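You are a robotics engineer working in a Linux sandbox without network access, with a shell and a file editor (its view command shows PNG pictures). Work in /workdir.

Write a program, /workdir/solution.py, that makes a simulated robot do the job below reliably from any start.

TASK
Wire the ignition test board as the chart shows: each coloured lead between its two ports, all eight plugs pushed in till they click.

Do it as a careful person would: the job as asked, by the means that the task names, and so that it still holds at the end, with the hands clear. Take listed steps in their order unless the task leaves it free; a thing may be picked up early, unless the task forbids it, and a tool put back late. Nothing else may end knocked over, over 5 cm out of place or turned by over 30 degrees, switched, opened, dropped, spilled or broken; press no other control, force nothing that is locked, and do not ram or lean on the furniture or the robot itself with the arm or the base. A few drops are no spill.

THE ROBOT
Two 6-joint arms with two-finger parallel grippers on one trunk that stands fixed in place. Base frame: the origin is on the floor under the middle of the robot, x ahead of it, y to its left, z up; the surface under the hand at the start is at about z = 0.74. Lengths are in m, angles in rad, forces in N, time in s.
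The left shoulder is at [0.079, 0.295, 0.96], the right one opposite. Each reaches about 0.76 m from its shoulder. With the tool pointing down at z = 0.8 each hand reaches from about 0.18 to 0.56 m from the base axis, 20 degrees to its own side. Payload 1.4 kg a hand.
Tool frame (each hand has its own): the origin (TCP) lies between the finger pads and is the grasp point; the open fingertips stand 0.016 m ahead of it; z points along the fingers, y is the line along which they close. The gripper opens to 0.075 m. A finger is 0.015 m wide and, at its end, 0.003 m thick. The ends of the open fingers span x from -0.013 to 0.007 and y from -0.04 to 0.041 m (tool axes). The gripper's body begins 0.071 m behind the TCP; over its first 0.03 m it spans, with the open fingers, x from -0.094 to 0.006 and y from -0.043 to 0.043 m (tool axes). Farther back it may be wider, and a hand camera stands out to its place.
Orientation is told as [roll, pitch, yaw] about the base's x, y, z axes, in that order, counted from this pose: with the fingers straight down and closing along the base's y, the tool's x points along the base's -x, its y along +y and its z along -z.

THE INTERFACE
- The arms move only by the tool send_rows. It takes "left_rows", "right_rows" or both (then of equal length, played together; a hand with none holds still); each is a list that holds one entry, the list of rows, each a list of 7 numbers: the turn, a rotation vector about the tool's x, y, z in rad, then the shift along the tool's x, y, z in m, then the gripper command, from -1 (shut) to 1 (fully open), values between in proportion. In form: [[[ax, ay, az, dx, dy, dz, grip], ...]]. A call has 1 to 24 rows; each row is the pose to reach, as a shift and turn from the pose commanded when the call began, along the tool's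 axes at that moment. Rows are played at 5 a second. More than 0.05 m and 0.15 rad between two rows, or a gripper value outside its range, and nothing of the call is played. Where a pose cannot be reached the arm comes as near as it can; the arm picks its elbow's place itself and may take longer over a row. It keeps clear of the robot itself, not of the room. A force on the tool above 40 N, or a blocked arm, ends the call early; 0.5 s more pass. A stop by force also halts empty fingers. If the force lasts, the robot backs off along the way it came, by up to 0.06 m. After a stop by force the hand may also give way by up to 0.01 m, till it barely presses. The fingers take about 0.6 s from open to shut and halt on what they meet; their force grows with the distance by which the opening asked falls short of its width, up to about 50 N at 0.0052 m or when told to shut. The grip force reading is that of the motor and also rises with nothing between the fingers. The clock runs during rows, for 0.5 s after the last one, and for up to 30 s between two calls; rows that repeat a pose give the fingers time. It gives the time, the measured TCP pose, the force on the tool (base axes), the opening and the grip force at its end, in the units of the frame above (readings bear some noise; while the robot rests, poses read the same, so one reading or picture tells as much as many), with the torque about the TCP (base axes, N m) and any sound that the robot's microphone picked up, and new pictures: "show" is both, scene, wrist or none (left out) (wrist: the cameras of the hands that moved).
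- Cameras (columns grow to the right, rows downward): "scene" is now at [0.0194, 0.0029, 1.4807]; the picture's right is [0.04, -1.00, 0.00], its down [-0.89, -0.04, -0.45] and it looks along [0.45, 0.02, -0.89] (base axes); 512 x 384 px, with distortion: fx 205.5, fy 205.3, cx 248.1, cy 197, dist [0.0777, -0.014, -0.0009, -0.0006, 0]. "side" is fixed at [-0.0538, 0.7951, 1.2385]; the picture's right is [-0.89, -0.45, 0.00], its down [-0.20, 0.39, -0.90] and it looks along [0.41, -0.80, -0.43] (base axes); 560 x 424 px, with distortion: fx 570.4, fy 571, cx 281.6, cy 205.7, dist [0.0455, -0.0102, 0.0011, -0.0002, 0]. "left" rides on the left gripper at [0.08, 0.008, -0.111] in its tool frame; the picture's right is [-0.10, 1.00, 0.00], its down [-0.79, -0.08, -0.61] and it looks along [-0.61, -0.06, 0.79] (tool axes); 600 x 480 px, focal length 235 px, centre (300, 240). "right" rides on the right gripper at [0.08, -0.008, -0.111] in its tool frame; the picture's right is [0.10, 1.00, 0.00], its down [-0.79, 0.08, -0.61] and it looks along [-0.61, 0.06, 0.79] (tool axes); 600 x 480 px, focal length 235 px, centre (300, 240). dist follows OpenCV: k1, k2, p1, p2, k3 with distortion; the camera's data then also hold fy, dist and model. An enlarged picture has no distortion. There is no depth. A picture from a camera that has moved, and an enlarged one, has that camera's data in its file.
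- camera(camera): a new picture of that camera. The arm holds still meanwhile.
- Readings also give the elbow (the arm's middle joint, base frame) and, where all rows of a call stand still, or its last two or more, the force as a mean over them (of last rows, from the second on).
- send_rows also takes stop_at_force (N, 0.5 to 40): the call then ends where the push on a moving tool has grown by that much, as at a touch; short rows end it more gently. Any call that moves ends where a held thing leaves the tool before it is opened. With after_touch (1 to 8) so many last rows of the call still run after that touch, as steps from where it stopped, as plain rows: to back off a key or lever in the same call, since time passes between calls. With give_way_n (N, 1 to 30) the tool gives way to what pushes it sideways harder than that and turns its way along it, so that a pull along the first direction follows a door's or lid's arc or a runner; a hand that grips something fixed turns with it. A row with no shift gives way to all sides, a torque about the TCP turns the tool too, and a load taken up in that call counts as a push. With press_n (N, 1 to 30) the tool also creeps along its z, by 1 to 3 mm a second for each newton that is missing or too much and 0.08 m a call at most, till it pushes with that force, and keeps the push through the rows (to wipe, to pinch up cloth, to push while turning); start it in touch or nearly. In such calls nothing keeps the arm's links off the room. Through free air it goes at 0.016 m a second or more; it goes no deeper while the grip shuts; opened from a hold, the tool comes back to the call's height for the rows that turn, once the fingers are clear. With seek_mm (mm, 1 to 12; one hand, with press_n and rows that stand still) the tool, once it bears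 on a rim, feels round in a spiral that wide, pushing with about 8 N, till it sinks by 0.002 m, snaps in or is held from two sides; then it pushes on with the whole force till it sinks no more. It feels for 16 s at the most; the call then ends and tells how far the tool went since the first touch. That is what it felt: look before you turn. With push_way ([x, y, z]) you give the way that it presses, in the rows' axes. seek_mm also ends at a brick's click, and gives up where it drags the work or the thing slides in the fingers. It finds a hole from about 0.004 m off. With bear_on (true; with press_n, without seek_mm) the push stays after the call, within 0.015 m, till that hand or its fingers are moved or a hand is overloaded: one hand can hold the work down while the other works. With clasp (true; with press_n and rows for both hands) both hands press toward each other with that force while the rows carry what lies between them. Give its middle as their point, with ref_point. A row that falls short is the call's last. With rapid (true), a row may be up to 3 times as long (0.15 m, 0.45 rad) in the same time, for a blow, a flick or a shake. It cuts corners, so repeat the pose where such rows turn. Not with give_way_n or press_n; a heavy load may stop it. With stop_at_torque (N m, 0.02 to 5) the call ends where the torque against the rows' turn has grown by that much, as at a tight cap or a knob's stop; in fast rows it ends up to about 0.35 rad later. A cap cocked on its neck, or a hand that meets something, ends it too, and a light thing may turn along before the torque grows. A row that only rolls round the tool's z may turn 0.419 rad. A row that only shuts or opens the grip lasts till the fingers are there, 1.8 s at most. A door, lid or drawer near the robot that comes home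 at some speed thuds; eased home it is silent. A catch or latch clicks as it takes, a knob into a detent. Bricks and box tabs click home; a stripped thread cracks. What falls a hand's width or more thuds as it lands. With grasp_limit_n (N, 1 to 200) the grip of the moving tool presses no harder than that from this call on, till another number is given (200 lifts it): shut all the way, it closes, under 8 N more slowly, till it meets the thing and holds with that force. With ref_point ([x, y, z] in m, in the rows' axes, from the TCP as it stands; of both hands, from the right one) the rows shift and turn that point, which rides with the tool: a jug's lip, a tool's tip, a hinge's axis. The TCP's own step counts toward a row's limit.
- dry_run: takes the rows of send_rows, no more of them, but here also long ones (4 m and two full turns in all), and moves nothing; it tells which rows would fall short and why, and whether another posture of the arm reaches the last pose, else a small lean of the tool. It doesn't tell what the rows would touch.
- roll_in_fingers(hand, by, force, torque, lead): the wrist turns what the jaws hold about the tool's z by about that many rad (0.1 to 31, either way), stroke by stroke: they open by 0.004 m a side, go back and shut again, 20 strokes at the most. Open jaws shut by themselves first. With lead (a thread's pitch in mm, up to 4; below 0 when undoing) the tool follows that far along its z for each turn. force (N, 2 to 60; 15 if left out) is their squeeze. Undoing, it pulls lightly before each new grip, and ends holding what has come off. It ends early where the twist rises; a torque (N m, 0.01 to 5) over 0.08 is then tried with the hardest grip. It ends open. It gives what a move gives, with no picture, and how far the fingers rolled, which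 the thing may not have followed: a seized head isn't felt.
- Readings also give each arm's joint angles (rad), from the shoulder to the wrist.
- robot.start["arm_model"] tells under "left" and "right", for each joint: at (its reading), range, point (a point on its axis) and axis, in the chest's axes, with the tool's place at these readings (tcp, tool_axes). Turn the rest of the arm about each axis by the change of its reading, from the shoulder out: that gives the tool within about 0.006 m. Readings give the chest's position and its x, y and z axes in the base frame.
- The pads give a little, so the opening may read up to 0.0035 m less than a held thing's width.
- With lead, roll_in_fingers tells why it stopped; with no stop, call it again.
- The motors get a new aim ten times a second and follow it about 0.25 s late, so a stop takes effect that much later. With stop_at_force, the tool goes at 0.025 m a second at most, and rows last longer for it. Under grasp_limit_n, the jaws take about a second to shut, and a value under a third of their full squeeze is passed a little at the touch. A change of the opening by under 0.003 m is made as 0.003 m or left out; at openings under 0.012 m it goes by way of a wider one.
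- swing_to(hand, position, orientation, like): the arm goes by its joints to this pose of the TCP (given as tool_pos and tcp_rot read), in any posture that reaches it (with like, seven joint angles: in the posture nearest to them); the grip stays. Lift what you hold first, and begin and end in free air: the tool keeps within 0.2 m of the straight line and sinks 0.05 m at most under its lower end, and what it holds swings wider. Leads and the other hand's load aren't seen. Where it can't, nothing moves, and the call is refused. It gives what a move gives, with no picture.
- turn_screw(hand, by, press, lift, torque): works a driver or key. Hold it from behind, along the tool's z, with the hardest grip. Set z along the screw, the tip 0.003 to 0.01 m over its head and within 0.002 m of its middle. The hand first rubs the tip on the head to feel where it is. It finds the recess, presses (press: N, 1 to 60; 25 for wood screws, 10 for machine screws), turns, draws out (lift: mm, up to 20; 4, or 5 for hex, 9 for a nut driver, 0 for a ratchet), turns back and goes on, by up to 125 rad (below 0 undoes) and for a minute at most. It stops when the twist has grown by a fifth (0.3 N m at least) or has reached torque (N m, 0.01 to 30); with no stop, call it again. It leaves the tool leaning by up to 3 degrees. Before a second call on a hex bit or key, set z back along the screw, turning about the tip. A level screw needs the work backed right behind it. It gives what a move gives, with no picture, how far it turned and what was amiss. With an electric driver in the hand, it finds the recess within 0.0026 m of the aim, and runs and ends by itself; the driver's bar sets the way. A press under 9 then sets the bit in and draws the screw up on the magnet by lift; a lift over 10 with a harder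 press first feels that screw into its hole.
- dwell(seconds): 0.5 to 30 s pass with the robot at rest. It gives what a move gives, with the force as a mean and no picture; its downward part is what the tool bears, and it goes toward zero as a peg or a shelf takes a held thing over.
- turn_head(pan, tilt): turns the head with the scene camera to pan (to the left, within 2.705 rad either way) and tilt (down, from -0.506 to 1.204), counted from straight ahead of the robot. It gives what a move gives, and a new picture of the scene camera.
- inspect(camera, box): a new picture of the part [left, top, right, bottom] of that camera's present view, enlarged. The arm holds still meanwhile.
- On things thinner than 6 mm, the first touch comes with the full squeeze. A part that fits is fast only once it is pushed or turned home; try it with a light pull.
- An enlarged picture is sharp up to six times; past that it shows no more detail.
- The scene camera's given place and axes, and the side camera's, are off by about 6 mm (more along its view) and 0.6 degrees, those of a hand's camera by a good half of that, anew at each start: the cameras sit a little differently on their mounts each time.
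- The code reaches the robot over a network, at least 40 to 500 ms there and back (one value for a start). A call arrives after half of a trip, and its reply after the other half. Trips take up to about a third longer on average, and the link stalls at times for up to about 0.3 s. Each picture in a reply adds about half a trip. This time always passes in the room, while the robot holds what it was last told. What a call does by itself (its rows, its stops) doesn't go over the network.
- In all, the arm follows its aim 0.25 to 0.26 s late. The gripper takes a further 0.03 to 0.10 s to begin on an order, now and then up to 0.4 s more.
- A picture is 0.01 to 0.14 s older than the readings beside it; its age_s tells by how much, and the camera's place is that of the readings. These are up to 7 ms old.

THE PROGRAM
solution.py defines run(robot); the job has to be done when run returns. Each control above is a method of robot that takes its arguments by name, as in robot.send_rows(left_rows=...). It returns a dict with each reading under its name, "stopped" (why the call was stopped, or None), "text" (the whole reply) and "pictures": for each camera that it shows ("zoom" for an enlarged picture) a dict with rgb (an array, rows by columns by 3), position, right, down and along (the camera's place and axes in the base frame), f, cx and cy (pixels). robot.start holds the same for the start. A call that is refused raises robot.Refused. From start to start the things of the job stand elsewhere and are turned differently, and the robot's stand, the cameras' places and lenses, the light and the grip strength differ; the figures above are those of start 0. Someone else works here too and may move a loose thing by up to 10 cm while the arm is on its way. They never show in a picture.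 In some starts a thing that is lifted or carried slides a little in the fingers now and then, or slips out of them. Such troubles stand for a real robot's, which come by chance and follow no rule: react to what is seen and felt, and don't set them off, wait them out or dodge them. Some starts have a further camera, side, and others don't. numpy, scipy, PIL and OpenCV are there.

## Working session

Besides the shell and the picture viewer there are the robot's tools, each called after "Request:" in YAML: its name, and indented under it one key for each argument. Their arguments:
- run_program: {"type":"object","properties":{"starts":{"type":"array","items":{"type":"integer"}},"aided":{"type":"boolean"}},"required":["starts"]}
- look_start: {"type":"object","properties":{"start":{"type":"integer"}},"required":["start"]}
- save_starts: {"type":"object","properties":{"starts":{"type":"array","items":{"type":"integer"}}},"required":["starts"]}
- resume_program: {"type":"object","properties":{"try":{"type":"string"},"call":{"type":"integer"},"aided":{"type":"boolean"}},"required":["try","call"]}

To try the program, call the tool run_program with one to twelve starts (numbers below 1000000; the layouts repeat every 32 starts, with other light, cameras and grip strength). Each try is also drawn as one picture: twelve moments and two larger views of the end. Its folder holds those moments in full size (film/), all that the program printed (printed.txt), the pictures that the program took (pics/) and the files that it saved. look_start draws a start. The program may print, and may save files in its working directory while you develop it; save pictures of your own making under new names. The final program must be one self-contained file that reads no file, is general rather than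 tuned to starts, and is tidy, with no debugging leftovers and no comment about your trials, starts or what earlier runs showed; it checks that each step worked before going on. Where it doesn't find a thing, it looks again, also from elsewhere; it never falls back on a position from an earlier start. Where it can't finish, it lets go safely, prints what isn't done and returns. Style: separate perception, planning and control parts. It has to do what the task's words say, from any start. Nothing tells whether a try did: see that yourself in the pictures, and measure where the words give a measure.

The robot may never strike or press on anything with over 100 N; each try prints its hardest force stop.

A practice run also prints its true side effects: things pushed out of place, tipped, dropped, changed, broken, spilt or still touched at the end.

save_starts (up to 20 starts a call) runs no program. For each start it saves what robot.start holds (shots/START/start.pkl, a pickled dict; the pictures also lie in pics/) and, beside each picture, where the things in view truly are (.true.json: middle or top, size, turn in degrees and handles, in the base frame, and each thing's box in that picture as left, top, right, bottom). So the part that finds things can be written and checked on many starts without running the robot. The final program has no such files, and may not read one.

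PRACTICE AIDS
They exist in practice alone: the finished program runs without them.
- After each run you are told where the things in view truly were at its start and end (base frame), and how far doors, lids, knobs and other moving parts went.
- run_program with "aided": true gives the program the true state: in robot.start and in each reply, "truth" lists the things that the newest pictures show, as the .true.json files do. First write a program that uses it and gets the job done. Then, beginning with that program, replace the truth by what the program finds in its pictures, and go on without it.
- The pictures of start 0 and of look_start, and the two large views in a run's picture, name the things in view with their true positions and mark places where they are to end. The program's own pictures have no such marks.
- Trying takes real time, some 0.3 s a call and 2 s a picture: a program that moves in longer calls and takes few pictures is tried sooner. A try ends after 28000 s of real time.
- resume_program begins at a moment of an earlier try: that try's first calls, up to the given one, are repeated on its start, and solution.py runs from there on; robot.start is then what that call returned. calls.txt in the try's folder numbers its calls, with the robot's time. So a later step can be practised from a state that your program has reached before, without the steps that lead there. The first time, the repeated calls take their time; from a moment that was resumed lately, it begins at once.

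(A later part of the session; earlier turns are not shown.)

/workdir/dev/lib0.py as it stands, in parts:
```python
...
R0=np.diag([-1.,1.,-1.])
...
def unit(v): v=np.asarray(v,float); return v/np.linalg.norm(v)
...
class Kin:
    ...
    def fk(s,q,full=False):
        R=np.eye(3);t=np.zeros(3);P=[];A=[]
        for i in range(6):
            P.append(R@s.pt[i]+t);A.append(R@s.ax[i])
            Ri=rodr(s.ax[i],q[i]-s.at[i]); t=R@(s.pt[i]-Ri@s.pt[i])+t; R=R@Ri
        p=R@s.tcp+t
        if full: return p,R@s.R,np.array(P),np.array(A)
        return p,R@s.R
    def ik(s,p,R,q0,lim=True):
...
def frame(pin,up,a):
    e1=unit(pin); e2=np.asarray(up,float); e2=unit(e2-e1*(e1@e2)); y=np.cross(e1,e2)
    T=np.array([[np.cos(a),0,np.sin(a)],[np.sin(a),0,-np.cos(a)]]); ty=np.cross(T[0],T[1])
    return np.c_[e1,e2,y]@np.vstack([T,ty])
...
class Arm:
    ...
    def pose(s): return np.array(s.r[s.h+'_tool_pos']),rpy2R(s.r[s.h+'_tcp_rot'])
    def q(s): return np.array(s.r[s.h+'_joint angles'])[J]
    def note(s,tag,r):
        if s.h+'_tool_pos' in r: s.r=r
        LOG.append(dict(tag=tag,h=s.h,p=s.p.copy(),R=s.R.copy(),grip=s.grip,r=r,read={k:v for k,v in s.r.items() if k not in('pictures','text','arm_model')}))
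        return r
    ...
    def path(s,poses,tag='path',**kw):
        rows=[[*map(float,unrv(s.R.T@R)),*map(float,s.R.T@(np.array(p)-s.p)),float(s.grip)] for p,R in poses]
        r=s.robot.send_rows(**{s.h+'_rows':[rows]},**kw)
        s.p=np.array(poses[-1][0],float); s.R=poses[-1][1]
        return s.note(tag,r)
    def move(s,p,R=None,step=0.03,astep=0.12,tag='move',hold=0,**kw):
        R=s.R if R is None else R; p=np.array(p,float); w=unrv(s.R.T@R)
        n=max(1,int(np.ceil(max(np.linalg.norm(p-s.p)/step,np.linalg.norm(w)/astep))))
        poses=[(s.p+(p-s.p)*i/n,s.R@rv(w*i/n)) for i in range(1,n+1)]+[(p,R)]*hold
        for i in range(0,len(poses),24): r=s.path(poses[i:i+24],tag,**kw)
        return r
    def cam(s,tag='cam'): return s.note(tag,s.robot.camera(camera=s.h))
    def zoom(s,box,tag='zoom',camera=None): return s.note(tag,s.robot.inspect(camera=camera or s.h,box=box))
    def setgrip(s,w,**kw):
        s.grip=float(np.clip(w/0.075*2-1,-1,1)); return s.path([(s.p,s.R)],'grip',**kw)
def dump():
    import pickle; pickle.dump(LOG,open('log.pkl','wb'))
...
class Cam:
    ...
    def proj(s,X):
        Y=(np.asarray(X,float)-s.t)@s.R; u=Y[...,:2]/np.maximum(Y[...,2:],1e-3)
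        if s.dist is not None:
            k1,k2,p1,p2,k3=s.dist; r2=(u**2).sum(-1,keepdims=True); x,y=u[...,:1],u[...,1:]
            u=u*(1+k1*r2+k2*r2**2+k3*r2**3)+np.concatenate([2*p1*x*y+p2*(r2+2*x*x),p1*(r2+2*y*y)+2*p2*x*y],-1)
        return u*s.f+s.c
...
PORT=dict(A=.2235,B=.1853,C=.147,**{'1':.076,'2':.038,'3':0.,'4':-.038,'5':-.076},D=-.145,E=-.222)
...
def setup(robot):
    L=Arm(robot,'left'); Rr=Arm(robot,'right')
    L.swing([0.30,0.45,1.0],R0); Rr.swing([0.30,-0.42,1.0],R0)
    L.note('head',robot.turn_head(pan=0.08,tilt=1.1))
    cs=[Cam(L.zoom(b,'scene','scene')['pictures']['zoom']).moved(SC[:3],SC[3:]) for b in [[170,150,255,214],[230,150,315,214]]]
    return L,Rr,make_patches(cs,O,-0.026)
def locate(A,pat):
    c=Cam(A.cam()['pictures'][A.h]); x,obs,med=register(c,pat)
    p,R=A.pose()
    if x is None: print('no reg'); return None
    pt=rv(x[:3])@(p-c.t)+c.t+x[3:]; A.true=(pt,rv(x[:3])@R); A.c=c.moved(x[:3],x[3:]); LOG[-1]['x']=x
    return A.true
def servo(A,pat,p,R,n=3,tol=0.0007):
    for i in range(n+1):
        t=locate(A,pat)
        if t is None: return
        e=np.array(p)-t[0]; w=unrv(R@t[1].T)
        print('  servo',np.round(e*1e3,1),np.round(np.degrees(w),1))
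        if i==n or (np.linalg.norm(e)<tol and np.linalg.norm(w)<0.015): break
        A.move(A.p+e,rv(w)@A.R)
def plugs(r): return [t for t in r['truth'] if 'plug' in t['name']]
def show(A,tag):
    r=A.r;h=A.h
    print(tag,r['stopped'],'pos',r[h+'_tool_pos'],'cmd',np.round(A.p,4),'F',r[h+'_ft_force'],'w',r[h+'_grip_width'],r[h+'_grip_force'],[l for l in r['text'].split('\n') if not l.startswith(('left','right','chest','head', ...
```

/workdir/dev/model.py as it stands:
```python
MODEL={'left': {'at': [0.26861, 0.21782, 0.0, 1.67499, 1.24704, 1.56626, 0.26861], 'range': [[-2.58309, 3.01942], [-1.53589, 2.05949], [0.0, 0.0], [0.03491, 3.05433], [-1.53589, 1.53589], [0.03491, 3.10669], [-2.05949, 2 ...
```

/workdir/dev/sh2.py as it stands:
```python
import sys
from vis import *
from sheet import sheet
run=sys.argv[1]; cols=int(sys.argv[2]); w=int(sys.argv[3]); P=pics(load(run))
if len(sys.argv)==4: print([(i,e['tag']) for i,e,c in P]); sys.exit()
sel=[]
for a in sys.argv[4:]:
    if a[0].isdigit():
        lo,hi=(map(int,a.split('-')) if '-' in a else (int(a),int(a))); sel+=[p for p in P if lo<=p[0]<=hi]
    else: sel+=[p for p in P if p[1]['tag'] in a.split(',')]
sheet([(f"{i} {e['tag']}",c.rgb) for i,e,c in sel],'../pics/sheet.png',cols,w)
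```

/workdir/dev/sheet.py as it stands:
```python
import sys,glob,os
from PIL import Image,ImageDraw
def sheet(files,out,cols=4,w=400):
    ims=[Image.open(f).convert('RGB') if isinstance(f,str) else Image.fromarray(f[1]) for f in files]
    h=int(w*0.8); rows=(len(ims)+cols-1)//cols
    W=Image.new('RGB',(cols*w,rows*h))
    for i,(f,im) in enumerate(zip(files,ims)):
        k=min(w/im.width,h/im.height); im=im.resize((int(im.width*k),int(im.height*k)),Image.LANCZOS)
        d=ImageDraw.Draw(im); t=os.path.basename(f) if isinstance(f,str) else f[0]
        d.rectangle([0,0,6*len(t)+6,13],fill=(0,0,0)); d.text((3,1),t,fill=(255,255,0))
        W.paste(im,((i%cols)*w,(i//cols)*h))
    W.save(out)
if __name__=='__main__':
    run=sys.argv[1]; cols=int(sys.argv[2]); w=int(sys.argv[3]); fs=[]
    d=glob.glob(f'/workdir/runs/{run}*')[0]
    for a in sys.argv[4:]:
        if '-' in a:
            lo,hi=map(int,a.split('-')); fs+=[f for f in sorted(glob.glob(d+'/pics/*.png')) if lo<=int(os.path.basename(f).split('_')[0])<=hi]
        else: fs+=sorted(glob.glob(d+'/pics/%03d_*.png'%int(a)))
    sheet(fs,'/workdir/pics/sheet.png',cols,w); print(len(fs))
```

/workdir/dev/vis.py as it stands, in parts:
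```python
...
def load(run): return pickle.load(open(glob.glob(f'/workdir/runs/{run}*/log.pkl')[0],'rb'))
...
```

View /workdir/pics/sheet.png

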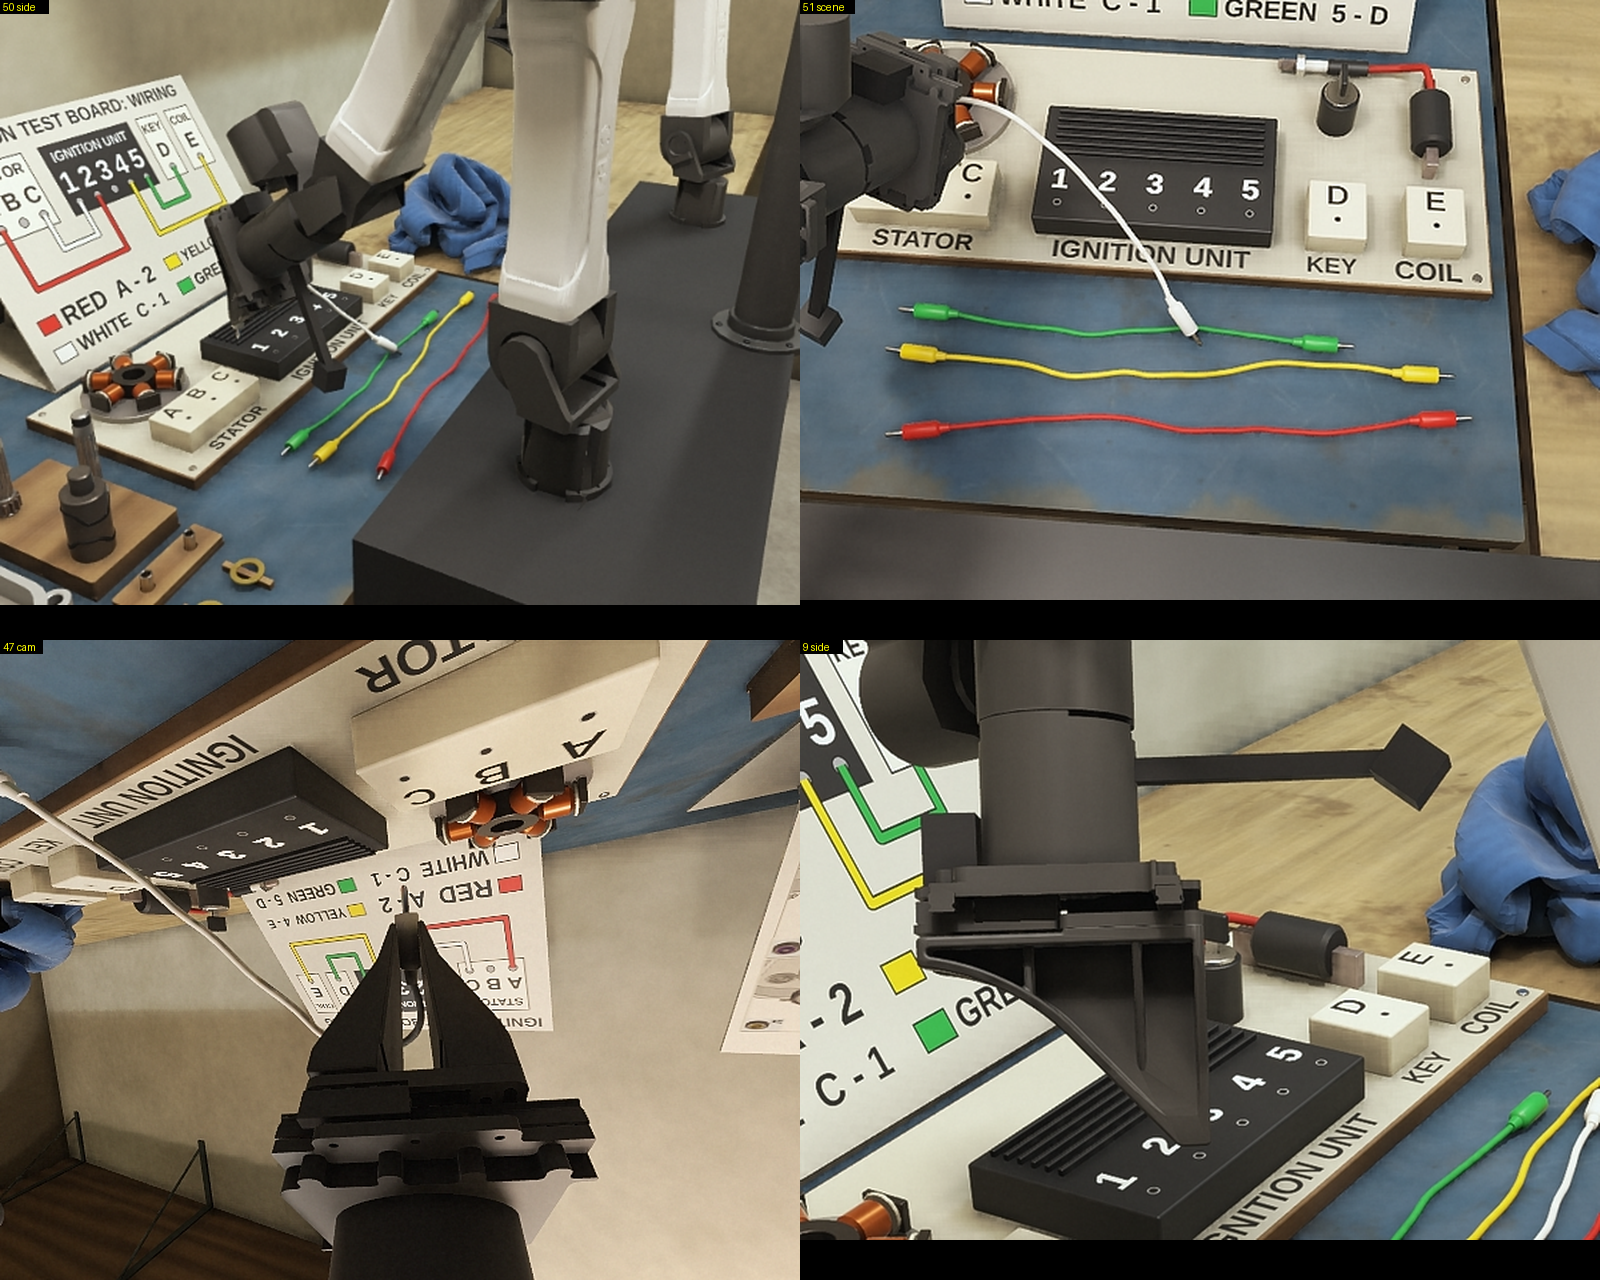

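```bash
cd /workdir/dev; cat >> lib0.py <<'EOF'
def sidez(A,X,s=0.07):
    side=Cam(A.robot.start['pictures']['side'])
    uv=side.proj(X); k=s*570/np.linalg.norm(X-side.t); k=max(k,47)
    return A.zoom([float(uv[0]-k),float(uv[1]-k*.757),float(uv[0]+k),float(uv[1]+k*.757)],'side','side')
def near(r,X,col=''):
    t=min([t for t in plugs(r) if t['name'].startswith(col)],key=lambda t:np.linalg.norm(np.array(t['centre'])-X)); return np.array(t['centre']),t['tilt']
def pick(A,pat,c,d,a,back=0.008,lift=0.04):
    g=np.array(c)-back*d; R=frame(d,[0,0,1],a); A.setgrip(0.026); off=R@np.array([0.001,0,0.015])
    A.move(g-off+[0,0,0.06],R); A.move(g-off+[0,0,0.025],R); servo(A,pat,g-off+[0,0,0.02],R,2)
    A.move(A.p-[0,0,0.026],step=0.008); show(A,'down'); A.setgrip(0); show(A,'shut'); A.move(A.p+[0,0,lift])
def insR(yaw,a):
    an=np.radians(180+yaw); return frame([0,0,-1],[np.cos(an),np.sin(an),0],a)
def align(A,pat,port,col,R,h=0.005):
    X=O+[0,PORT[port],0]; tip=R@np.array([0.001,0,0.015])+[0,0,-0.028]
    A.move(X-tip+[0,0,0.025],R); t=locate(A,pat); c,tilt=near(A.cam(),X,col); print('plug',c,tilt)
    off=t[1].T@(c-[0,0,0.02]-t[0]); print('tip in tool',off)
    A.move(A.p+X+[0,0,h+0.004]-(t[0]+t[1]@off)); servo(A,pat,X+[0,0,h]-R@off,R,4,0.0005)
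    return X
EOF
cat > e3.py <<'EOF'
def run(robot):
  try:
    L,Rr,pat=setup(robot)
    a=np.radians(35)
    pick(L,pat,[0.285,0.215,0.746],unit([0.001,0.027,0]),a,lift=0.06)
    R2=insR(-20,a)
    L.move([0.42,0.21,0.84],R2)
    X=align(L,pat,'C','white',R2); L.zoom([250,140,350,220]); sidez(L,X)
    for i in range(14):
        L.move(L.p-[0,0,0.003]); show(L,'down')
        if i%2: print(near(sidez(L,X),X,'white'))
        if 'click' in L.r['text']: break
    L.zoom([250,140,350,220]); print(near(sidez(L,X),X,'white'))
    p,R=L.pose(); L.move(p); show(L,'relax')
    L.setgrip(0.03); show(L,'open'); sidez(L,X)
    L.move(L.p-0.05*L.R[:,2]); show(L,'back'); L.cam()
    L.move([0.30,0.45,1.0],R0)
    L.note('side',robot.camera(camera='side')); r=L.zoom([170,140,330,260],'scene','scene')
    for t in plugs(r): print(t['name'],t['centre'],t['tilt'])
  finally: dump()
EOF
cat lib0.py e3.py > ../solution.py
```

```text
(no output)
```

Request:
run_program:
  starts: [0]
  aided: true

```text
start 0: the program ran to its end; ended at 70 s after 63 calls; force stops 0; side effects: none; picture: runs/007_start0/film.png
truly, at the start (base frame, m): red lead middle [0.265, 0.031, 0.742]; red bullet plug middle [0.245, 0.229, 0.746], turned 7.0 degrees; red bullet plug middle [0.285, -0.167, 0.746], turned -174.0 degrees; white lead middle [0.289, 0.057, 0.743]; white bullet plug middle [0.285, 0.215, 0.746], turned 178.0 degrees; white bullet plug middle [0.311, -0.1, 0.746], turned 13.0 degrees; yellow lead middle [0.316, 0.042, 0.742]; yellow bullet plug middle [0.312, 0.241, 0.746], turned 155.0 degrees; yellow bullet plug middle [0.321, -0.156, 0.746], turned 179.0 degrees; green lead middle [0.344, 0.08, 0.742]; green bullet plug middle [0.347, 0.239, 0.746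], turned 0.0 degrees; green bullet plug middle [0.341, -0.079, 0.746], turned 13.0 degrees; countershaft middle [0.45, 0.395, 0.795], turned 90.0 degrees; case dowel middle [0.34, 0.4, 0.754], turned 90.0 degrees; thrust washer middle [0.282, 0.4, 0.748], turned 90.0 degrees; shift drum middle [0.4, 0.445, 0.791], turned 90.0 degrees
truly, at the end (base frame, m): red lead middle [0.265, 0.031, 0.742]; red bullet plug middle [0.245, 0.229, 0.746], turned 7.0 degrees; red bullet plug middle [0.285, -0.167, 0.746], turned -174.0 degrees; white lead middle [0.435, 0.111, 0.776]; white bullet plug middle [0.478, 0.241, 0.761], turned 157.0 degrees; white bullet plug middle [0.319, 0.012, 0.748], turned -22.0 degrees; yellow lead middle [0.314, 0.043, 0.742]; yellow bullet plug middle [0.312, 0.242, 0.746], turned 177.0 degrees; yellow bullet plug middle [0.321, -0.156, 0.746], turned 179.0 degrees; green lead middle [0.344, 0.08, 0.742]; green bullet plug middle [0.347, 0.239, 0.746], turned 0.0 degrees; green bullet plug middle [0.341, -0.079, 0.746], turned 135.0 degrees; shift drum middle [0.4, 0.445, 0.791], turned 90.0 degrees; case dowel middle [0.34, 0.45, 0.754], turned 90.0 degrees; thrust washer middle [0.282, 0.45, 0.748], turned 90.0 degrees; case dowel middle [0.34, 0.4, 0.754], turned 90.0 degrees
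[-3.4  1.  -1.8] [-0.1  0.6  0. ]
  servo [ 1.  -0.3  1.6] [-0.1 -0.2  0.1]
  servo [ 1.3 -0.9  1.9] [ 0.1 -0.3  0.2]
  servo [ 1.1 -0.9  0.7] [-0.2 -0.4 -0.3]
down None pos [0.4234, 0.2167, 0.826] cmd [0.4241 0.2151 0.8252] F [0.8, -0.1, 2.1] w 0.0102 49.8 []
down None pos [0.4241, 0.2166, 0.8228] cmd [0.4241 0.2151 0.8222] F [-0.4, 0.2, 0.5] w 0.0102 50.1 []
(array([0.435, 0.212, 0.805]), 2)
down None pos [0.4248, 0.2156, 0.8201] cmd [0.4241 0.2151 0.8192] F [0.0, -0.2, 0.4] w 0.0102 49.7 []
down None pos [0.4257, 0.2158, 0.818] cmd [0.4241 0.2151 0.8162] F [0.0, 0.2, 0.2] w 0.0102 50.5 []
(array([0.437, 0.212, 0.8  ]), 2)
down None pos [0.4275, 0.216, 0.8176] cmd [0.4241 0.2151 0.8132] F [0.8, -0.1, 1.3] w 0.0102 50.2 []
down None pos [0.4298, 0.2158, 0.8171] cmd [0.4241 0.2151 0.8102] F [-3.3, -0.7, 4.8] w 0.0102 49.6 []
(array([0.441, 0.211, 0.8  ]), 4)
down None pos [0.4318, 0.2152, 0.8168] cmd [0.4241 0.2151 0.8072] F [-0.7, 0.4, 2.6] w 0.0102 50.1 []
down None pos [0.4329, 0.214, 0.8163] cmd [0.4241 0.2151 0.8042] F [-0.4, 0.4, 4.3] w 0.0102 49.7 []
(array([0.445, 0.211, 0.8  ]), 5)
down None pos [0.4355, 0.2142, 0.816] cmd [0.4241 0.2151 0.8012] F [-3.3, 0.4, 6.5] w 0.0102 49.9 []
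down None pos [0.4369, 0.214, 0.8158] cmd [0.4241 0.2151 0.7982] F [-2.3, 0.0, 5.4] w 0.0102 49.8 []
(array([0.45, 0.21, 0.8 ]), 6)
down None pos [0.4387, 0.2139, 0.8153] cmd [0.4241 0.2151 0.7952] F [-3.4, 0.9, 8.2] w 0.0102 49.9 []
down None pos [0.4408, 0.2134, 0.8151] cmd [0.4241 0.2151 0.7922] F [-2.7, 0.7, 7.8] w 0.0102 49.7 []
(array([0.454, 0.209, 0.8  ]), 8)
down None pos [0.4428, 0.2127, 0.8151] cmd [0.4241 0.2151 0.7892] F [-3.4, 0.9, 7.5] w 0.0102 49.8 []
down None pos [0.4445, 0.212, 0.8141] cmd [0.4241 0.2151 0.7862] F [-3.7, 0.0, 8.8] w 0.0102 50.3 []
(array([0.459, 0.208, 0.8  ]), 9)
(array([0.459, 0.207, 0.8  ]), 9)
relax None pos [0.449, 0.2105, 0.8175] cmd [0.4445 0.212  0.8141] F [0.2, 0.7, -0.7] w 0.0102 49.8 []
open None pos [0.4485, 0.2112, 0.8165] cmd [0.4445 0.212  0.8141] F [-0.2, 0.4, -0.9] w 0.0301 0.1 []
back None pos [0.407, 0.2286, 0.8407] cmd [0.4059 0.2266 0.8424] F [3.7, -0.3, -2.8] w 0.0301 0.0 []
red bullet plug [0.245, 0.229, 0.746] 90
red bullet plug [0.285, -0.167, 0.746] 90
white bullet plug [0.478, 0.241, 0.761] 73
white bullet plug [0.319, 0.012, 0.748] 72
yellow bullet plug [0.312, 0.242, 0.746] 90
yellow bullet plug [0.321, -0.156, 0.746] 90
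green bullet plug [0.347, 0.239, 0.746] 90
green bullet plug [0.341, -0.079, 0.746] 90
```

```bash
cd /workdir/dev; cat > t5.py <<'EOF'
from vis import *
from model import MODEL
import matplotlib
EOF
python3 -c "import matplotlib" ; cat > t5.py <<'EOF'
from vis import *
from model import MODEL
np.set_printoptions(precision=3,suppress=True,linewidth=220)
K={h:Kin(MODEL[h],np.array([0,0,0.96])) for h in MODEL}
rows=[]
for run in ['005','006','007']:
    prev={}
    for e in load(run):
        if e['tag'] not in('move','swing','grip'): continue
        h=e['h']; r=e['read']; q=np.array(r[h+'_joint angles'])[J]
        qc,err=K[h].ik(e['p'],e['R'],q)
        p,R,P,A=K[h].fk(q,True); Jm=np.vstack([np.cross(A,p-P).T,A.T])
        tau=Jm.T@np.r_[r[h+'_ft_force'],r[h+'_wrist_torque']]
        if h in prev and err<1e-3: rows.append((run,h,q,q-qc,tau,q-prev[h][0],qc-prev[h][1],r[h+'_ft_force']))
        prev[h]=(q,qc)
for r in rows:
    if r[0]=='007': print(r[1][0],'e',r[3]*1e3,'dq',r[5]*1e3,'tau',r[4])
E=np.array([r[3] for r in rows]);T=np.array([r[4] for r in rows])
for j in range(6): print(j,np.polyfit(E[:,j],T[:,j],1),np.corrcoef(E[:,j],T[:,j])[0,1])
for h in ['left','right']:
  for j in range(6):
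    v=[(r[5][j],r[3][j]) for r in rows if r[1]==h and r[0]=='005' and abs(r[5][j])>0.03]
    v=np.array(v); print(h,j,'+',np.sort(v[v[:,0]>0,1]*1e3).round(0),'-',np.sort(v[v[:,0]<0,1]*1e3).round(0))
EOF
python3 t5.py | sed 's/\.\([0-9]\)[0-9]*/.\1/g' | tail -60
```

```text
l e [-1.0  4.3  0.1 -4.1  3.2  3.0] dq [ 2. -7.  0.  0. -4.  2.] tau [ 0.1 -0.0 -0.2 -0.2 -0.0 -0.0 ]
l e [  2.2 -10.0   9.8   2.1  -6.9   9.9] dq [1306.  424.  441. -406.  410. -199.] tau [-0.0  0.1  0.3   0.2 -0.0   0.0]
l e [  0.2 -11.1   2.4   1.7  -4.9   7.9] dq [  -2.   99.    2. -110.    2.   -2.] tau [ 0.0 -0.1 -0.0  0.1  0.0 -0.0]
l e [ 6.8  -7.8 10.5  2.6 -2.8  4.2 ] dq [ -4.  53. -14. -16.   0. -12.] tau [-0.0 -0.1   0.1  0.2  0.0  0.0]
l e [ 3.6 -2.3  2.4  4.2 -0.5 -0.8] dq [ -8.   3. -16.   0.   0.   3.] tau [-0.0  -0.1  0.1  0.2  0.0  0.0]
l e [  3.6  -30.0   -2.0  45.4   1.4  -0.8] dq [  0.  53. -14. -30.   2.   0.] tau [ 0.6  -1.9 -0.0  0.8  0.0   0.1]
l e [  3.6  -30.0  -5.0  43.4   8.4   4.1] dq [ 0.  0. -3. -2.  7.  5.] tau [-0.0 -1.3 -0.0  0.7  0.3  0.0]
l e [ 1.6   9.4 -6.4 -1.5 10.4  3.1] dq [  -2. -140.    5.  128.    2.   -1.] tau [ 0.0  0.3  0.1 -0.1 -0.0 -0.0 ]
l e [ -1.7  -3.7  -3.2  10.1  -0.3 -10.4] dq [ -604.  -550.   693. -1552.  -548.   593.] tau [ 0.0 -0.2 -0.3 -0.1  0.0 -0.0]
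l e [1.6 9.1 5.9 0.1 5.5 1.7] dq [-21.  -3.  -2.  19. -14.  -2.] tau [ 0.2  0.7  0.5  0.2 -0.0  0.0]
l e [ 4.2 -5.4  6.7  6.0  5.4  2.9] dq [  4.  42.  -2. -48.   1.   2.] tau [ 0.1  0.1  0.7  0.3 -0.0 -0.0]
l e [ 2.2 -1.2  0.6 -2.7  5.4 -1.5] dq [-14.  43.  11. -72. -24.   5.] tau [ 0.2 -0.5 -0.2 -0.1 -0.0 -0.0]
l e [ 3.3  0.6  1.6 -0.8   5.3 -2.3] dq [-2. -2.  9.  7. -4.  0.] tau [ 0.1  0.7  0.5  0.3 -0.0  0.0]
l e [-0.8  5.7  3.8  0.1 -1.8 -4.3] dq [-4.  2.  0.  2. -7.  0.] tau [-0.2  0.1 -0.2 -0.0  0.1  0.0 ]
l e [-0.6  4.7  4.5   6.2  1.4 -5.5] dq [ 6. -5. -2.  7. 13.  2.] tau [-0.4  0.1   0.0  0.0  0.1 -0.1  ]
l e [-6.6 -6.8  1.9  5.4 -4.5 -7.5] dq [ -6.   3.   0. -18.  -6.  -2.] tau [-0.0  -0.8 -0.9  -0.4  0.0  -0.0 ]
l e [-4.6 -3.6 -0.5  5.7 -4.5 -5.5] dq [  2.  18.   0. -17.   0.   2.] tau [-0.0 -0.0  0.0  0.0  -0.0 -0.0]
l e [-2.6 -2.6 -2.7  4.9 -2.5 -5.5] dq [  2.  16.   0. -18.   2.   0.] tau [ 0.0 -0.0 -0.0 -0.0 -0.0  0.0]
l e [-2.6 -3.7 -4.8  5.1 -4.5 -5.5] dq [  0.  14.   0. -17.  -2.   0.] tau [-0.0 -0.0  0.     0.0  0.0 -0.0]
l e [-4.6 -9.0 -4.6  1.3 -4.5 -5.5] dq [ -2.  10.   2. -21.   0.   0.] tau [-0.0 -0.5 -0.6 -0.3  0.0 -0.0]
l e [ -6.6 -10.5  -6.3  -7.5  -4.5  -5.5] dq [ -2.  14.   0. -26.   0.   0.] tau [ 0.4 -1.1 -0.0 -0.2 -0.2   0.0]
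l e [ -4.6  -12.1  -7.7 -16.4  -4.5  -5.5] dq [  2.  14.   0. -26.   0.   0.] tau [-0.0 -0.7 -0.3 -0.2 -0.0 -0.0]
l e [ -2.6  -17.9  -4.0 -27.4  -2.5  -5.5] dq [  2.  10.   5. -28.   2.   0.] tau [-0.1 -1.4 -0.9 -0.6   0.0 -0.0]
l e [ -4.6  -17.8  -5.0 -38.5  -4.5  -5.5] dq [ -2.  16.   0. -28.  -2.   0.] tau [ 0.0 -1.8 -0.4 -0.5 -0.1  0.0]
l e [ -4.6 -24.8  -5.9  -39.6  -5.5  -5.5] dq [  0.   9.   0. -18.  -1.   0.] tau [ 0.1 -1.6 -0.5 -0.5 -0.1  0.0]
l e [ -4.6 -26.9  -4.5 -48.9  -5.5  -5.5] dq [  0.  14.   2. -26.   0.   0.] tau [-0.0 -2.3  -0.7 -0.8  -0.0  0.0]
l e [ -4.6 -29.2  -5.0 -58.2  -5.5  -5.5] dq [  0.  14.   0. -26.   0.   0.] tau [-0.0 -2.4 -0.9  -0.9  -0.0  0.0]
l e [ -6.6 -30.5   -5.2 -69.6  -9.5  -5.5 ] dq [ -2.  15.   0. -28.  -4.   0.] tau [-0.0 -2.2 -0.6  -0.8 -0.0  0.0]
l e [ -4.6 -30.9  -5.2 -81.2  -9.5  -3.5] dq [  2.  16.   0. -28.   0.   2.] tau [ 0.3 -2.7 -0.9 -1.1 -0.2  0.0]
l e [ -1.3   7.7   2.5 -40.8  -8.5  -2.8] dq [  2. -59. -86. 232.   0.   0.] tau [-0.3    0.1  0.1  0.0   0.1 -0.0]
l e [ -1.3   9.7   2.5 -36.8  -4.5  -2.8] dq [0. 2. 0. 4. 4. 0.] tau [-0.1  0.3  0.2   0.1  0.0 -0.0]
l e [ -7.8  12.3   6.5 -26.6  -3.8  -1.8] dq [ -39. -250.  141.  129.  -26.  -18.] tau [-0.1   0.4  -0.5 -0.1  0.1 -0.0]
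l e [ 0.9  0.3  7.2 -6.1  0.2  4.0 ] dq [ -612.   101. -1165.  2031.   190.  -377.] tau [-0.3  0.3  0.9  0.5  0.1  -0.0]
0 [-0.6    0.0] -0.0
1 [33.8 -0.0] 0.6
2 [-1.2  0.0] -0.0
3 [10.0  0.0] 0.5
4 [ 2.0 -0.0] 0.0
5 [-0.3  0.0] -0.0
left 0 + [-2. -2. -2. -2. -1.  1.  2.  3.] - [0. 1. 3.]
left 1 + [-18. -15. -13. -10.  -9.  -8.  -8.  -6.  -5.  -4.  -1.] - [-7. -1.  2.  2.  4.  4.  5.  7. 10. 11.]
left 2 + [-7. -4. -4. -3. -2.  0.  1.  2.  5.  6.] - [-3. -0.  1.  2.  3.  9. 12. 13. 14. 16. 19.]
left 3 + [-18. -18. -16. -13. -12. -10.  -7.  -6.  -4.  -4.  -2.  -1.] - [-2. -1.  0.  0.  1.  2.  3. 10.]
left 4 + [-4. -4.  2.] - [2. 7.]
left 5 + [-7. -6. -6. -5. -3. -1. -1.] - [1. 3. 4.]
right 0 + [-4. -3. -3. -2. -1.] - [-73.  -2.   0.]
right 1 + [-85.  -7.  -6.  -6.  -5.  -4.   0.] - [ 1.  2.  3.  5.  6.  6. 11. 46.]
right 2 + [-44.  -8.  -5.  -4.  -2.  -2.  -1.   3. 164.] - [-3. -1.  2.  4.  5.  6.]
right 3 + [-7. -5. -3. -3. -3. -2.] - [-100.   -7.   -1.    3.    4.    4.    5.   10.]
right 4 + [-2. -1.] - [-2.]
right 5 + [-78.  -8.  -7.  -7.] - [0. 4. 5.]Traceback (most recent call last):
  File "<string>", line 1, in <module>
    import matplotlib
ModuleNotFoundError: No module named 'matplotlib'
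```

```bash
cd /workdir/dev; sed -n '20,42p' ../runs/007_start0/calls.txt | tr '\n' ';'; python3 sh2.py 007 4 420; python3 sh2.py 007 4 420 zoom,side
```

```text
20 28.0 s camera;21 29.3 s send_rows;22 29.8 s camera;23 31.2 s send_rows;24 31.6 s camera;25 33.0 s send_rows;26 33.4 s camera;27 34.9 s send_rows;28 35.3 s camera;29 36.7 s send_rows;30 37.1 s camera;31 37.9 s inspect;32 38.5 s inspect;33 39.9 s send_rows;34 41.0 s send_rows;35 41.4 s inspect;36 42.8 s send_rows;37 43.9 s send_rows;38 44.3 s inspect;39 45.6 s send_rows;40 46.7 s send_rows;41 47.1 s inspect;42 48.4 s send_rows;[(2, 'head'), (3, 'scene'), (4, 'scene'), (8, 'cam'), (10, 'cam'), (12, 'cam'), (18, 'cam'), (19, 'cam'), (21, 'cam'), (23, 'cam'), (25, 'cam'), (27, 'cam'), (29, 'cam'), (30, 'zoom'), (31, 'side'), (34, 'side'), (37, 'side'), (40, 'side'), (43, 'side'), (46, 'side'), (49, 'side'), (52, 'side'), (53, 'zoom'), (54, 'side'), (57, 'side'), (59, 'cam'), (61, 'side'), (62, 'scene')]
```

View /workdir/pics/sheet.png

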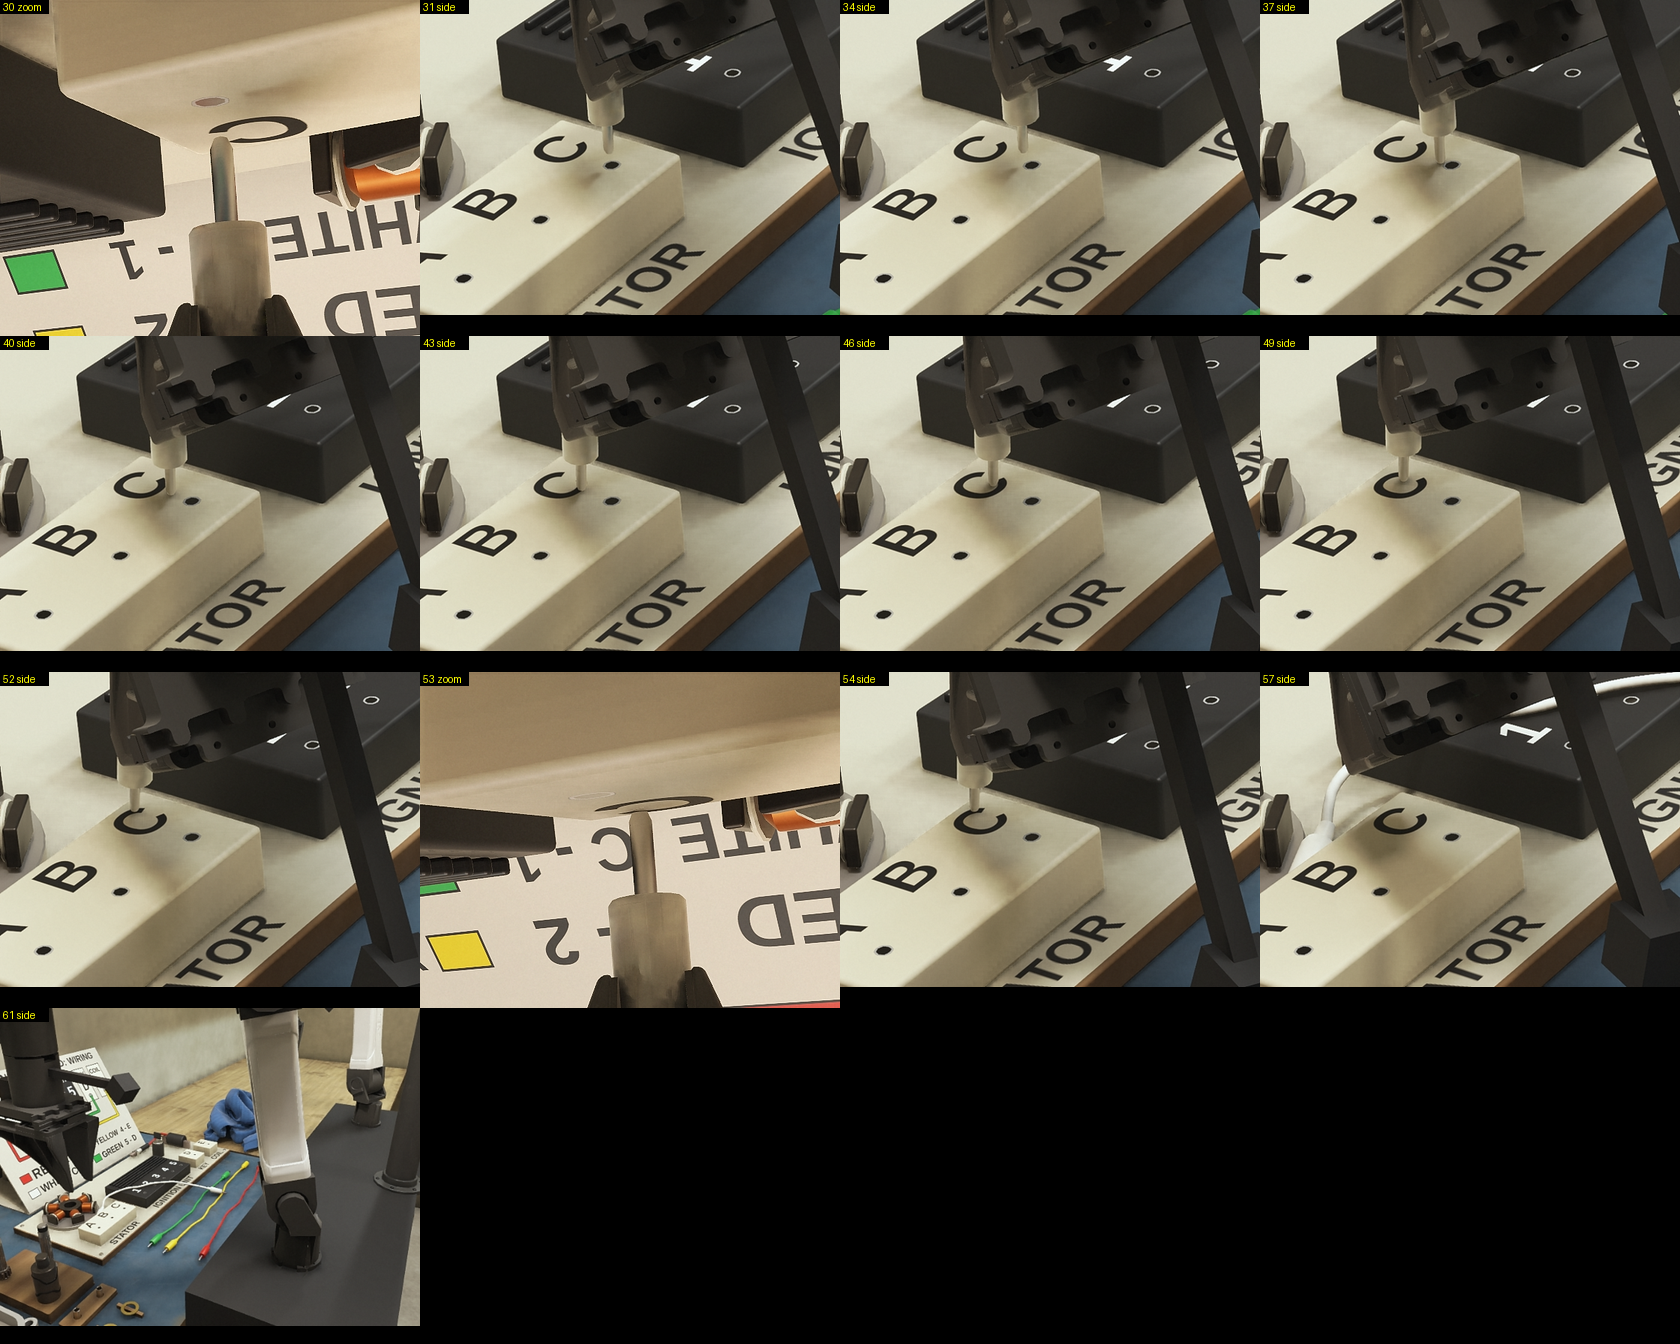

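```bash
cd /workdir/dev; cat > e4.py <<'EOF'
SIDE={'position':[-0.0538, 0.7951, 1.2385], "right": [-0.8909, -0.4542, 0.0], "down": [-0.197, 0.3864, -0.901], "along": [0.4093, -0.8027, -0.4338], "f": 570.4, "cx": 281.6, "cy": 205.7,'rgb':None}
def run(robot):
  try:
    import os
    print(os.getcwd(), os.path.exists('/workdir/dev/kin.py'))
    L=Arm(robot,'left'); L.grip=-1; L.p,L.R=L.pose() if 'left_tool_pos' in robot.start else (None,None)
    robot.start['pictures']={'side':SIDE}
    X=O+[0,PORT['C'],0]; a=np.radians(35)
    r=L.path([(L.p,L.R)]*3,press_n=20,seek_mm=4,push_way=[float(np.cos(a)),0,float(np.sin(a))]); print(r['text']); 
    print(near(sidez(L,X),X,'white')); L.zoom([250,140,350,220])
    r=robot.dwell(seconds=1); print(r['text'])
  finally: dump()
EOF
cat lib0.py e4.py > ../solution.py
```

```text
(no output)
```

Request:
resume_program:
  try: "007_start0"
  call: 33
  aided: true

```text
start 0: the program ran to its end; ended at 62 s after 4 calls; force stops 0; side effects: ig white lead a is still touched; ig white lead is still touched; picture: runs/008_start0/film.png
truly, at the start (base frame, m): red lead middle [0.265, 0.031, 0.742]; red bullet plug middle [0.245, 0.229, 0.746], turned 7.0 degrees; red bullet plug middle [0.285, -0.167, 0.746], turned -174.0 degrees; white lead middle [0.289, 0.057, 0.743]; white bullet plug middle [0.285, 0.215, 0.746], turned 178.0 degrees; white bullet plug middle [0.311, -0.1, 0.746], turned 13.0 degrees; yellow lead middle [0.316, 0.042, 0.742]; yellow bullet plug middle [0.312, 0.241, 0.746], turned 155.0 degrees; yellow bullet plug middle [0.321, -0.156, 0.746], turned 179.0 degrees; green lead middle [0.344, 0.08, 0.742]; green bullet plug middle [0.347, 0.239, 0.746], turned 0.0 degrees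; green bullet plug middle [0.341, -0.079, 0.746], turned 13.0 degrees; countershaft middle [0.45, 0.395, 0.795], turned 90.0 degrees; case dowel middle [0.34, 0.4, 0.754], turned 90.0 degrees; thrust washer middle [0.282, 0.4, 0.748], turned 90.0 degrees; shift drum middle [0.4, 0.445, 0.791], turned 90.0 degrees
truly, at the end (base frame, m): red lead middle [0.265, 0.031, 0.742]; red bullet plug middle [0.245, 0.229, 0.746], turned 7.0 degrees; red bullet plug middle [0.285, -0.167, 0.746], turned -174.0 degrees; white lead middle [0.397, 0.129, 0.827]; white bullet plug middle [0.454, 0.207, 0.799], turned -178.0 degrees; white bullet plug middle [0.317, 0.021, 0.752], turned -41.0 degrees; yellow lead middle [0.315, 0.043, 0.742]; yellow bullet plug middle [0.312, 0.242, 0.746], turned 177.0 degrees; yellow bullet plug middle [0.321, -0.156, 0.746], turned 164.0 degrees; green lead middle [0.344, 0.08, 0.742]; green bullet plug middle [0.347, 0.239, 0.746], turned 0.0 degrees; green bullet plug middle [0.341, -0.079, 0.746], turned 135.0 degrees; countershaft middle [0.45, 0.395, 0.795], turned 90.0 degrees; case dowel middle [0.34, 0.4, 0.754], turned 90.0 degrees; shift drum middle [0.4, 0.445, 0.791], turned 90.0 degrees; main shaft middle [0.5, 0.445, 0.803], turned 90.0 degrees
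/workdir/runs/008_start0 True
t: 58.9
left_tool_pos: [0.4365, 0.213, 0.8081]
left_tcp_rot: [0.061, -1.236, -0.435]
left_ft_force: [-1.7, 0.2, 9.0]
left_mean force: [-2.3, 0.85, 8.85]
left_wrist_torque: [-0.06, -0.14, -0.03]
left_grip_width: 0.0102
left_grip_force: 50.1
left_joint angles: [0.148, 0.579, 0.0, 2.758, -1.424, 1.361, -0.094]
left_elbow: [0.2229, 0.2759, 1.1812]
right_tool_pos: [0.3022, -0.4233, 0.9994]
right_tcp_rot: [-0.018, 0.0, 0.0]
right_ft_force: [1.3, -1.0, 0.4]
right_mean force: [0.52, -0.1, 0.02]
right_wrist_torque: [-0.05, 0.01, -0.05]
right_grip_width: 0.075
right_grip_force: 0.0
right_joint angles: [-0.398, 0.145, 0.0, 1.593, 1.396, 1.587, -0.398]
right_elbow: [0.1138, -0.3231, 1.221]
left joints allow a turn about the tool's z of: [1.396, -2.094]
the left tool went since the first touch: [0.0042, -0.0011, -0.0045]
chest position: [-0.0004, -0.0, 0.96]
chest axes: [[1.0, 0.0, 0.0002], [0.0, 1.0, 0.0001], [-0.0002, -0.0001, 1.0]]
head pan, tilt: [0.082, 1.1]
(array([0.454, 0.207, 0.799]), 18)
t: 62.0
left_tool_pos: [0.4366, 0.2131, 0.8081]
left_tcp_rot: [0.063, -1.236, -0.435]
left_ft_force: [-2.5, 0.2, 8.2]
left_mean force: [-2.05, 0.54, 8.89]
left_wrist_torque: [-0.07, -0.22, -0.07]
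left_grip_width: 0.0102
left_grip_force: 49.7
left_joint angles: [0.148, 0.579, 0.0, 2.758, -1.424, 1.363, -0.094]
left_elbow: [0.2229, 0.2759, 1.1812]
right_tool_pos: [0.3022, -0.4232, 0.9994]
right_tcp_rot: [-0.018, 0.0, 0.0]
right_ft_force: [0.9, 0.3, -1.1]
right_mean force: [0.42, -0.04, -0.18]
right_wrist_torque: [-0.06, -0.07, 0.02]
right_grip_width: 0.075
right_grip_force: 0.1
right_joint angles: [-0.398, 0.145, 0.0, 1.593, 1.396, 1.587, -0.398]
right_elbow: [0.1138, -0.3231, 1.221]
chest position: [-0.0004, -0.0, 0.96]
chest axes: [[1.0, 0.0, 0.0002], [0.0, 1.0, 0.0001], [-0.0002, -0.0001, 1.0]]
head pan, tilt: [0.082, 1.1]
```

```bash
cd /workdir/dev; cat > e5.py <<'EOF'
def run(robot):
  try:
    L,Rr,pat=setup(robot); a=np.radians(35)
    for A,y,yaw in [(L,0.21,-20),(Rr,-0.08,20)]:
        A.setgrip(0); R2=insR(yaw,a); A.move([0.42,y,0.86],R2)
        q0,_=A.K.ik(A.p,A.R,A.q())
        def goq(q,tag,hold=0): A.path([A.K.fk(q)]*(1+hold),tag)
        for v in list(range(0,25,3))+list(range(21,-25,-3))+list(range(-21,1,3)): goq(q0+v*1e-3,'tri')
        for v in [30,0,-30,0,10,0,-10,0,60,0,-60,0]:
            goq(q0+v*1e-3,'step'); goq(q0+v*1e-3,'wait',3)
        for k in range(4):
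            sg=1 if k%2 else -1
            amps=[20,16,12,8,5,3,0] 
            A.path([A.K.fk(q0+0.01*k+sg*(-1)**i*v*1e-3) for i,v in enumerate(amps)],'dither')
        A.move([0.30,0.45*np.sign(y),1.0],R0)
  finally: dump()
EOF
cat lib0.py e5.py > ../solution.py
```

```text
(no output)
```

Request:
run_program:
  starts: [0]

```text
start 0: the program crashed; ended at 71 s after 57 calls; force stops 0; side effects: none; picture: runs/009_start0/film.png
truly, at the start (base frame, m): red lead middle [0.265, 0.031, 0.742]; red bullet plug middle [0.245, 0.229, 0.746], turned 7.0 degrees; red bullet plug middle [0.285, -0.167, 0.746], turned -174.0 degrees; white lead middle [0.289, 0.057, 0.743]; white bullet plug middle [0.285, 0.215, 0.746], turned 178.0 degrees; white bullet plug middle [0.311, -0.1, 0.746], turned 13.0 degrees; yellow lead middle [0.316, 0.042, 0.742]; yellow bullet plug middle [0.312, 0.241, 0.746], turned 155.0 degrees; yellow bullet plug middle [0.321, -0.156, 0.746], turned 179.0 degrees; green lead middle [0.344, 0.08, 0.742]; green bullet plug middle [0.347, 0.239, 0.746], turned 0.0 degrees; green bullet plug middle [0.341, -0.079, 0.746], turned 13.0 degrees; countershaft middle [0.45, 0.395, 0.795], turned 90.0 degrees; case dowel middle [0.34, 0.4, 0.754], turned 90.0 degrees; thrust washer middle [0.282, 0.4, 0.748], turned 90.0 degrees; shift drum middle [0.4, 0.445, 0.791], turned 90.0 degrees
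truly, at the end (base frame, m): red lead middle [0.265, 0.031, 0.742]; red bullet plug middle [0.245, 0.229, 0.746], turned 7.0 degrees; red bullet plug middle [0.285, -0.167, 0.746], turned -174.0 degrees; white lead middle [0.289, 0.057, 0.743]; white bullet plug middle [0.285, 0.215, 0.746], turned 178.0 degrees; white bullet plug middle [0.311, -0.1, 0.746], turned 13.0 degrees; yellow lead middle [0.316, 0.042, 0.742]; yellow bullet plug middle [0.312, 0.241, 0.746], turned 155.0 degrees; yellow bullet plug middle [0.321, -0.156, 0.746], turned 179.0 degrees; green lead middle [0.344, 0.08, 0.742]; green bullet plug middle [0.347, 0.239, 0.746], turned 0.0 degrees; green bullet plug middle [0.341, -0.079, 0.746], turned 13.0 degrees; countershaft middle [0.45, 0.395, 0.795], turned 90.0 degrees; case dowel middle [0.34, 0.4, 0.754], turned 90.0 degrees; shift drum middle [0.4, 0.445, 0.791], turned 90.0 degrees; blue work t-shirt middle [0.418, -0.357, 0.783], its own corners (two of the hem, then the upper outer ends) [[0.535, -0.391, 0.742], [0.465, -0.25, 0.742], [0.414, -0.279, 0.749], [0.443, -0.399, 0.741]], the middle of its top edge [0.351, -0.253, 0.745], 12% lying open
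Traceback (most recent call last):
  File "solution.py", line 228, in run
    goq(q0+v*1e-3,'step'); goq(q0+v*1e-3,'wait',3)
    ~~~^^^^^^^^^^^^^^^^^^
  File "solution.py", line 225, in goq
    def goq(q,tag,hold=0): A.path([A.K.fk(q)]*(1+hold),tag)
                           ~~~~~~^^^^^^^^^^^^^^^^^^^^^^^^^^
  File "solution.py", line 63, in path
    r=s.robot.send_rows(**{s.h+'_rows':[rows]},**kw)
Refused: row 1 steps farther than a row can; nothing moved
```

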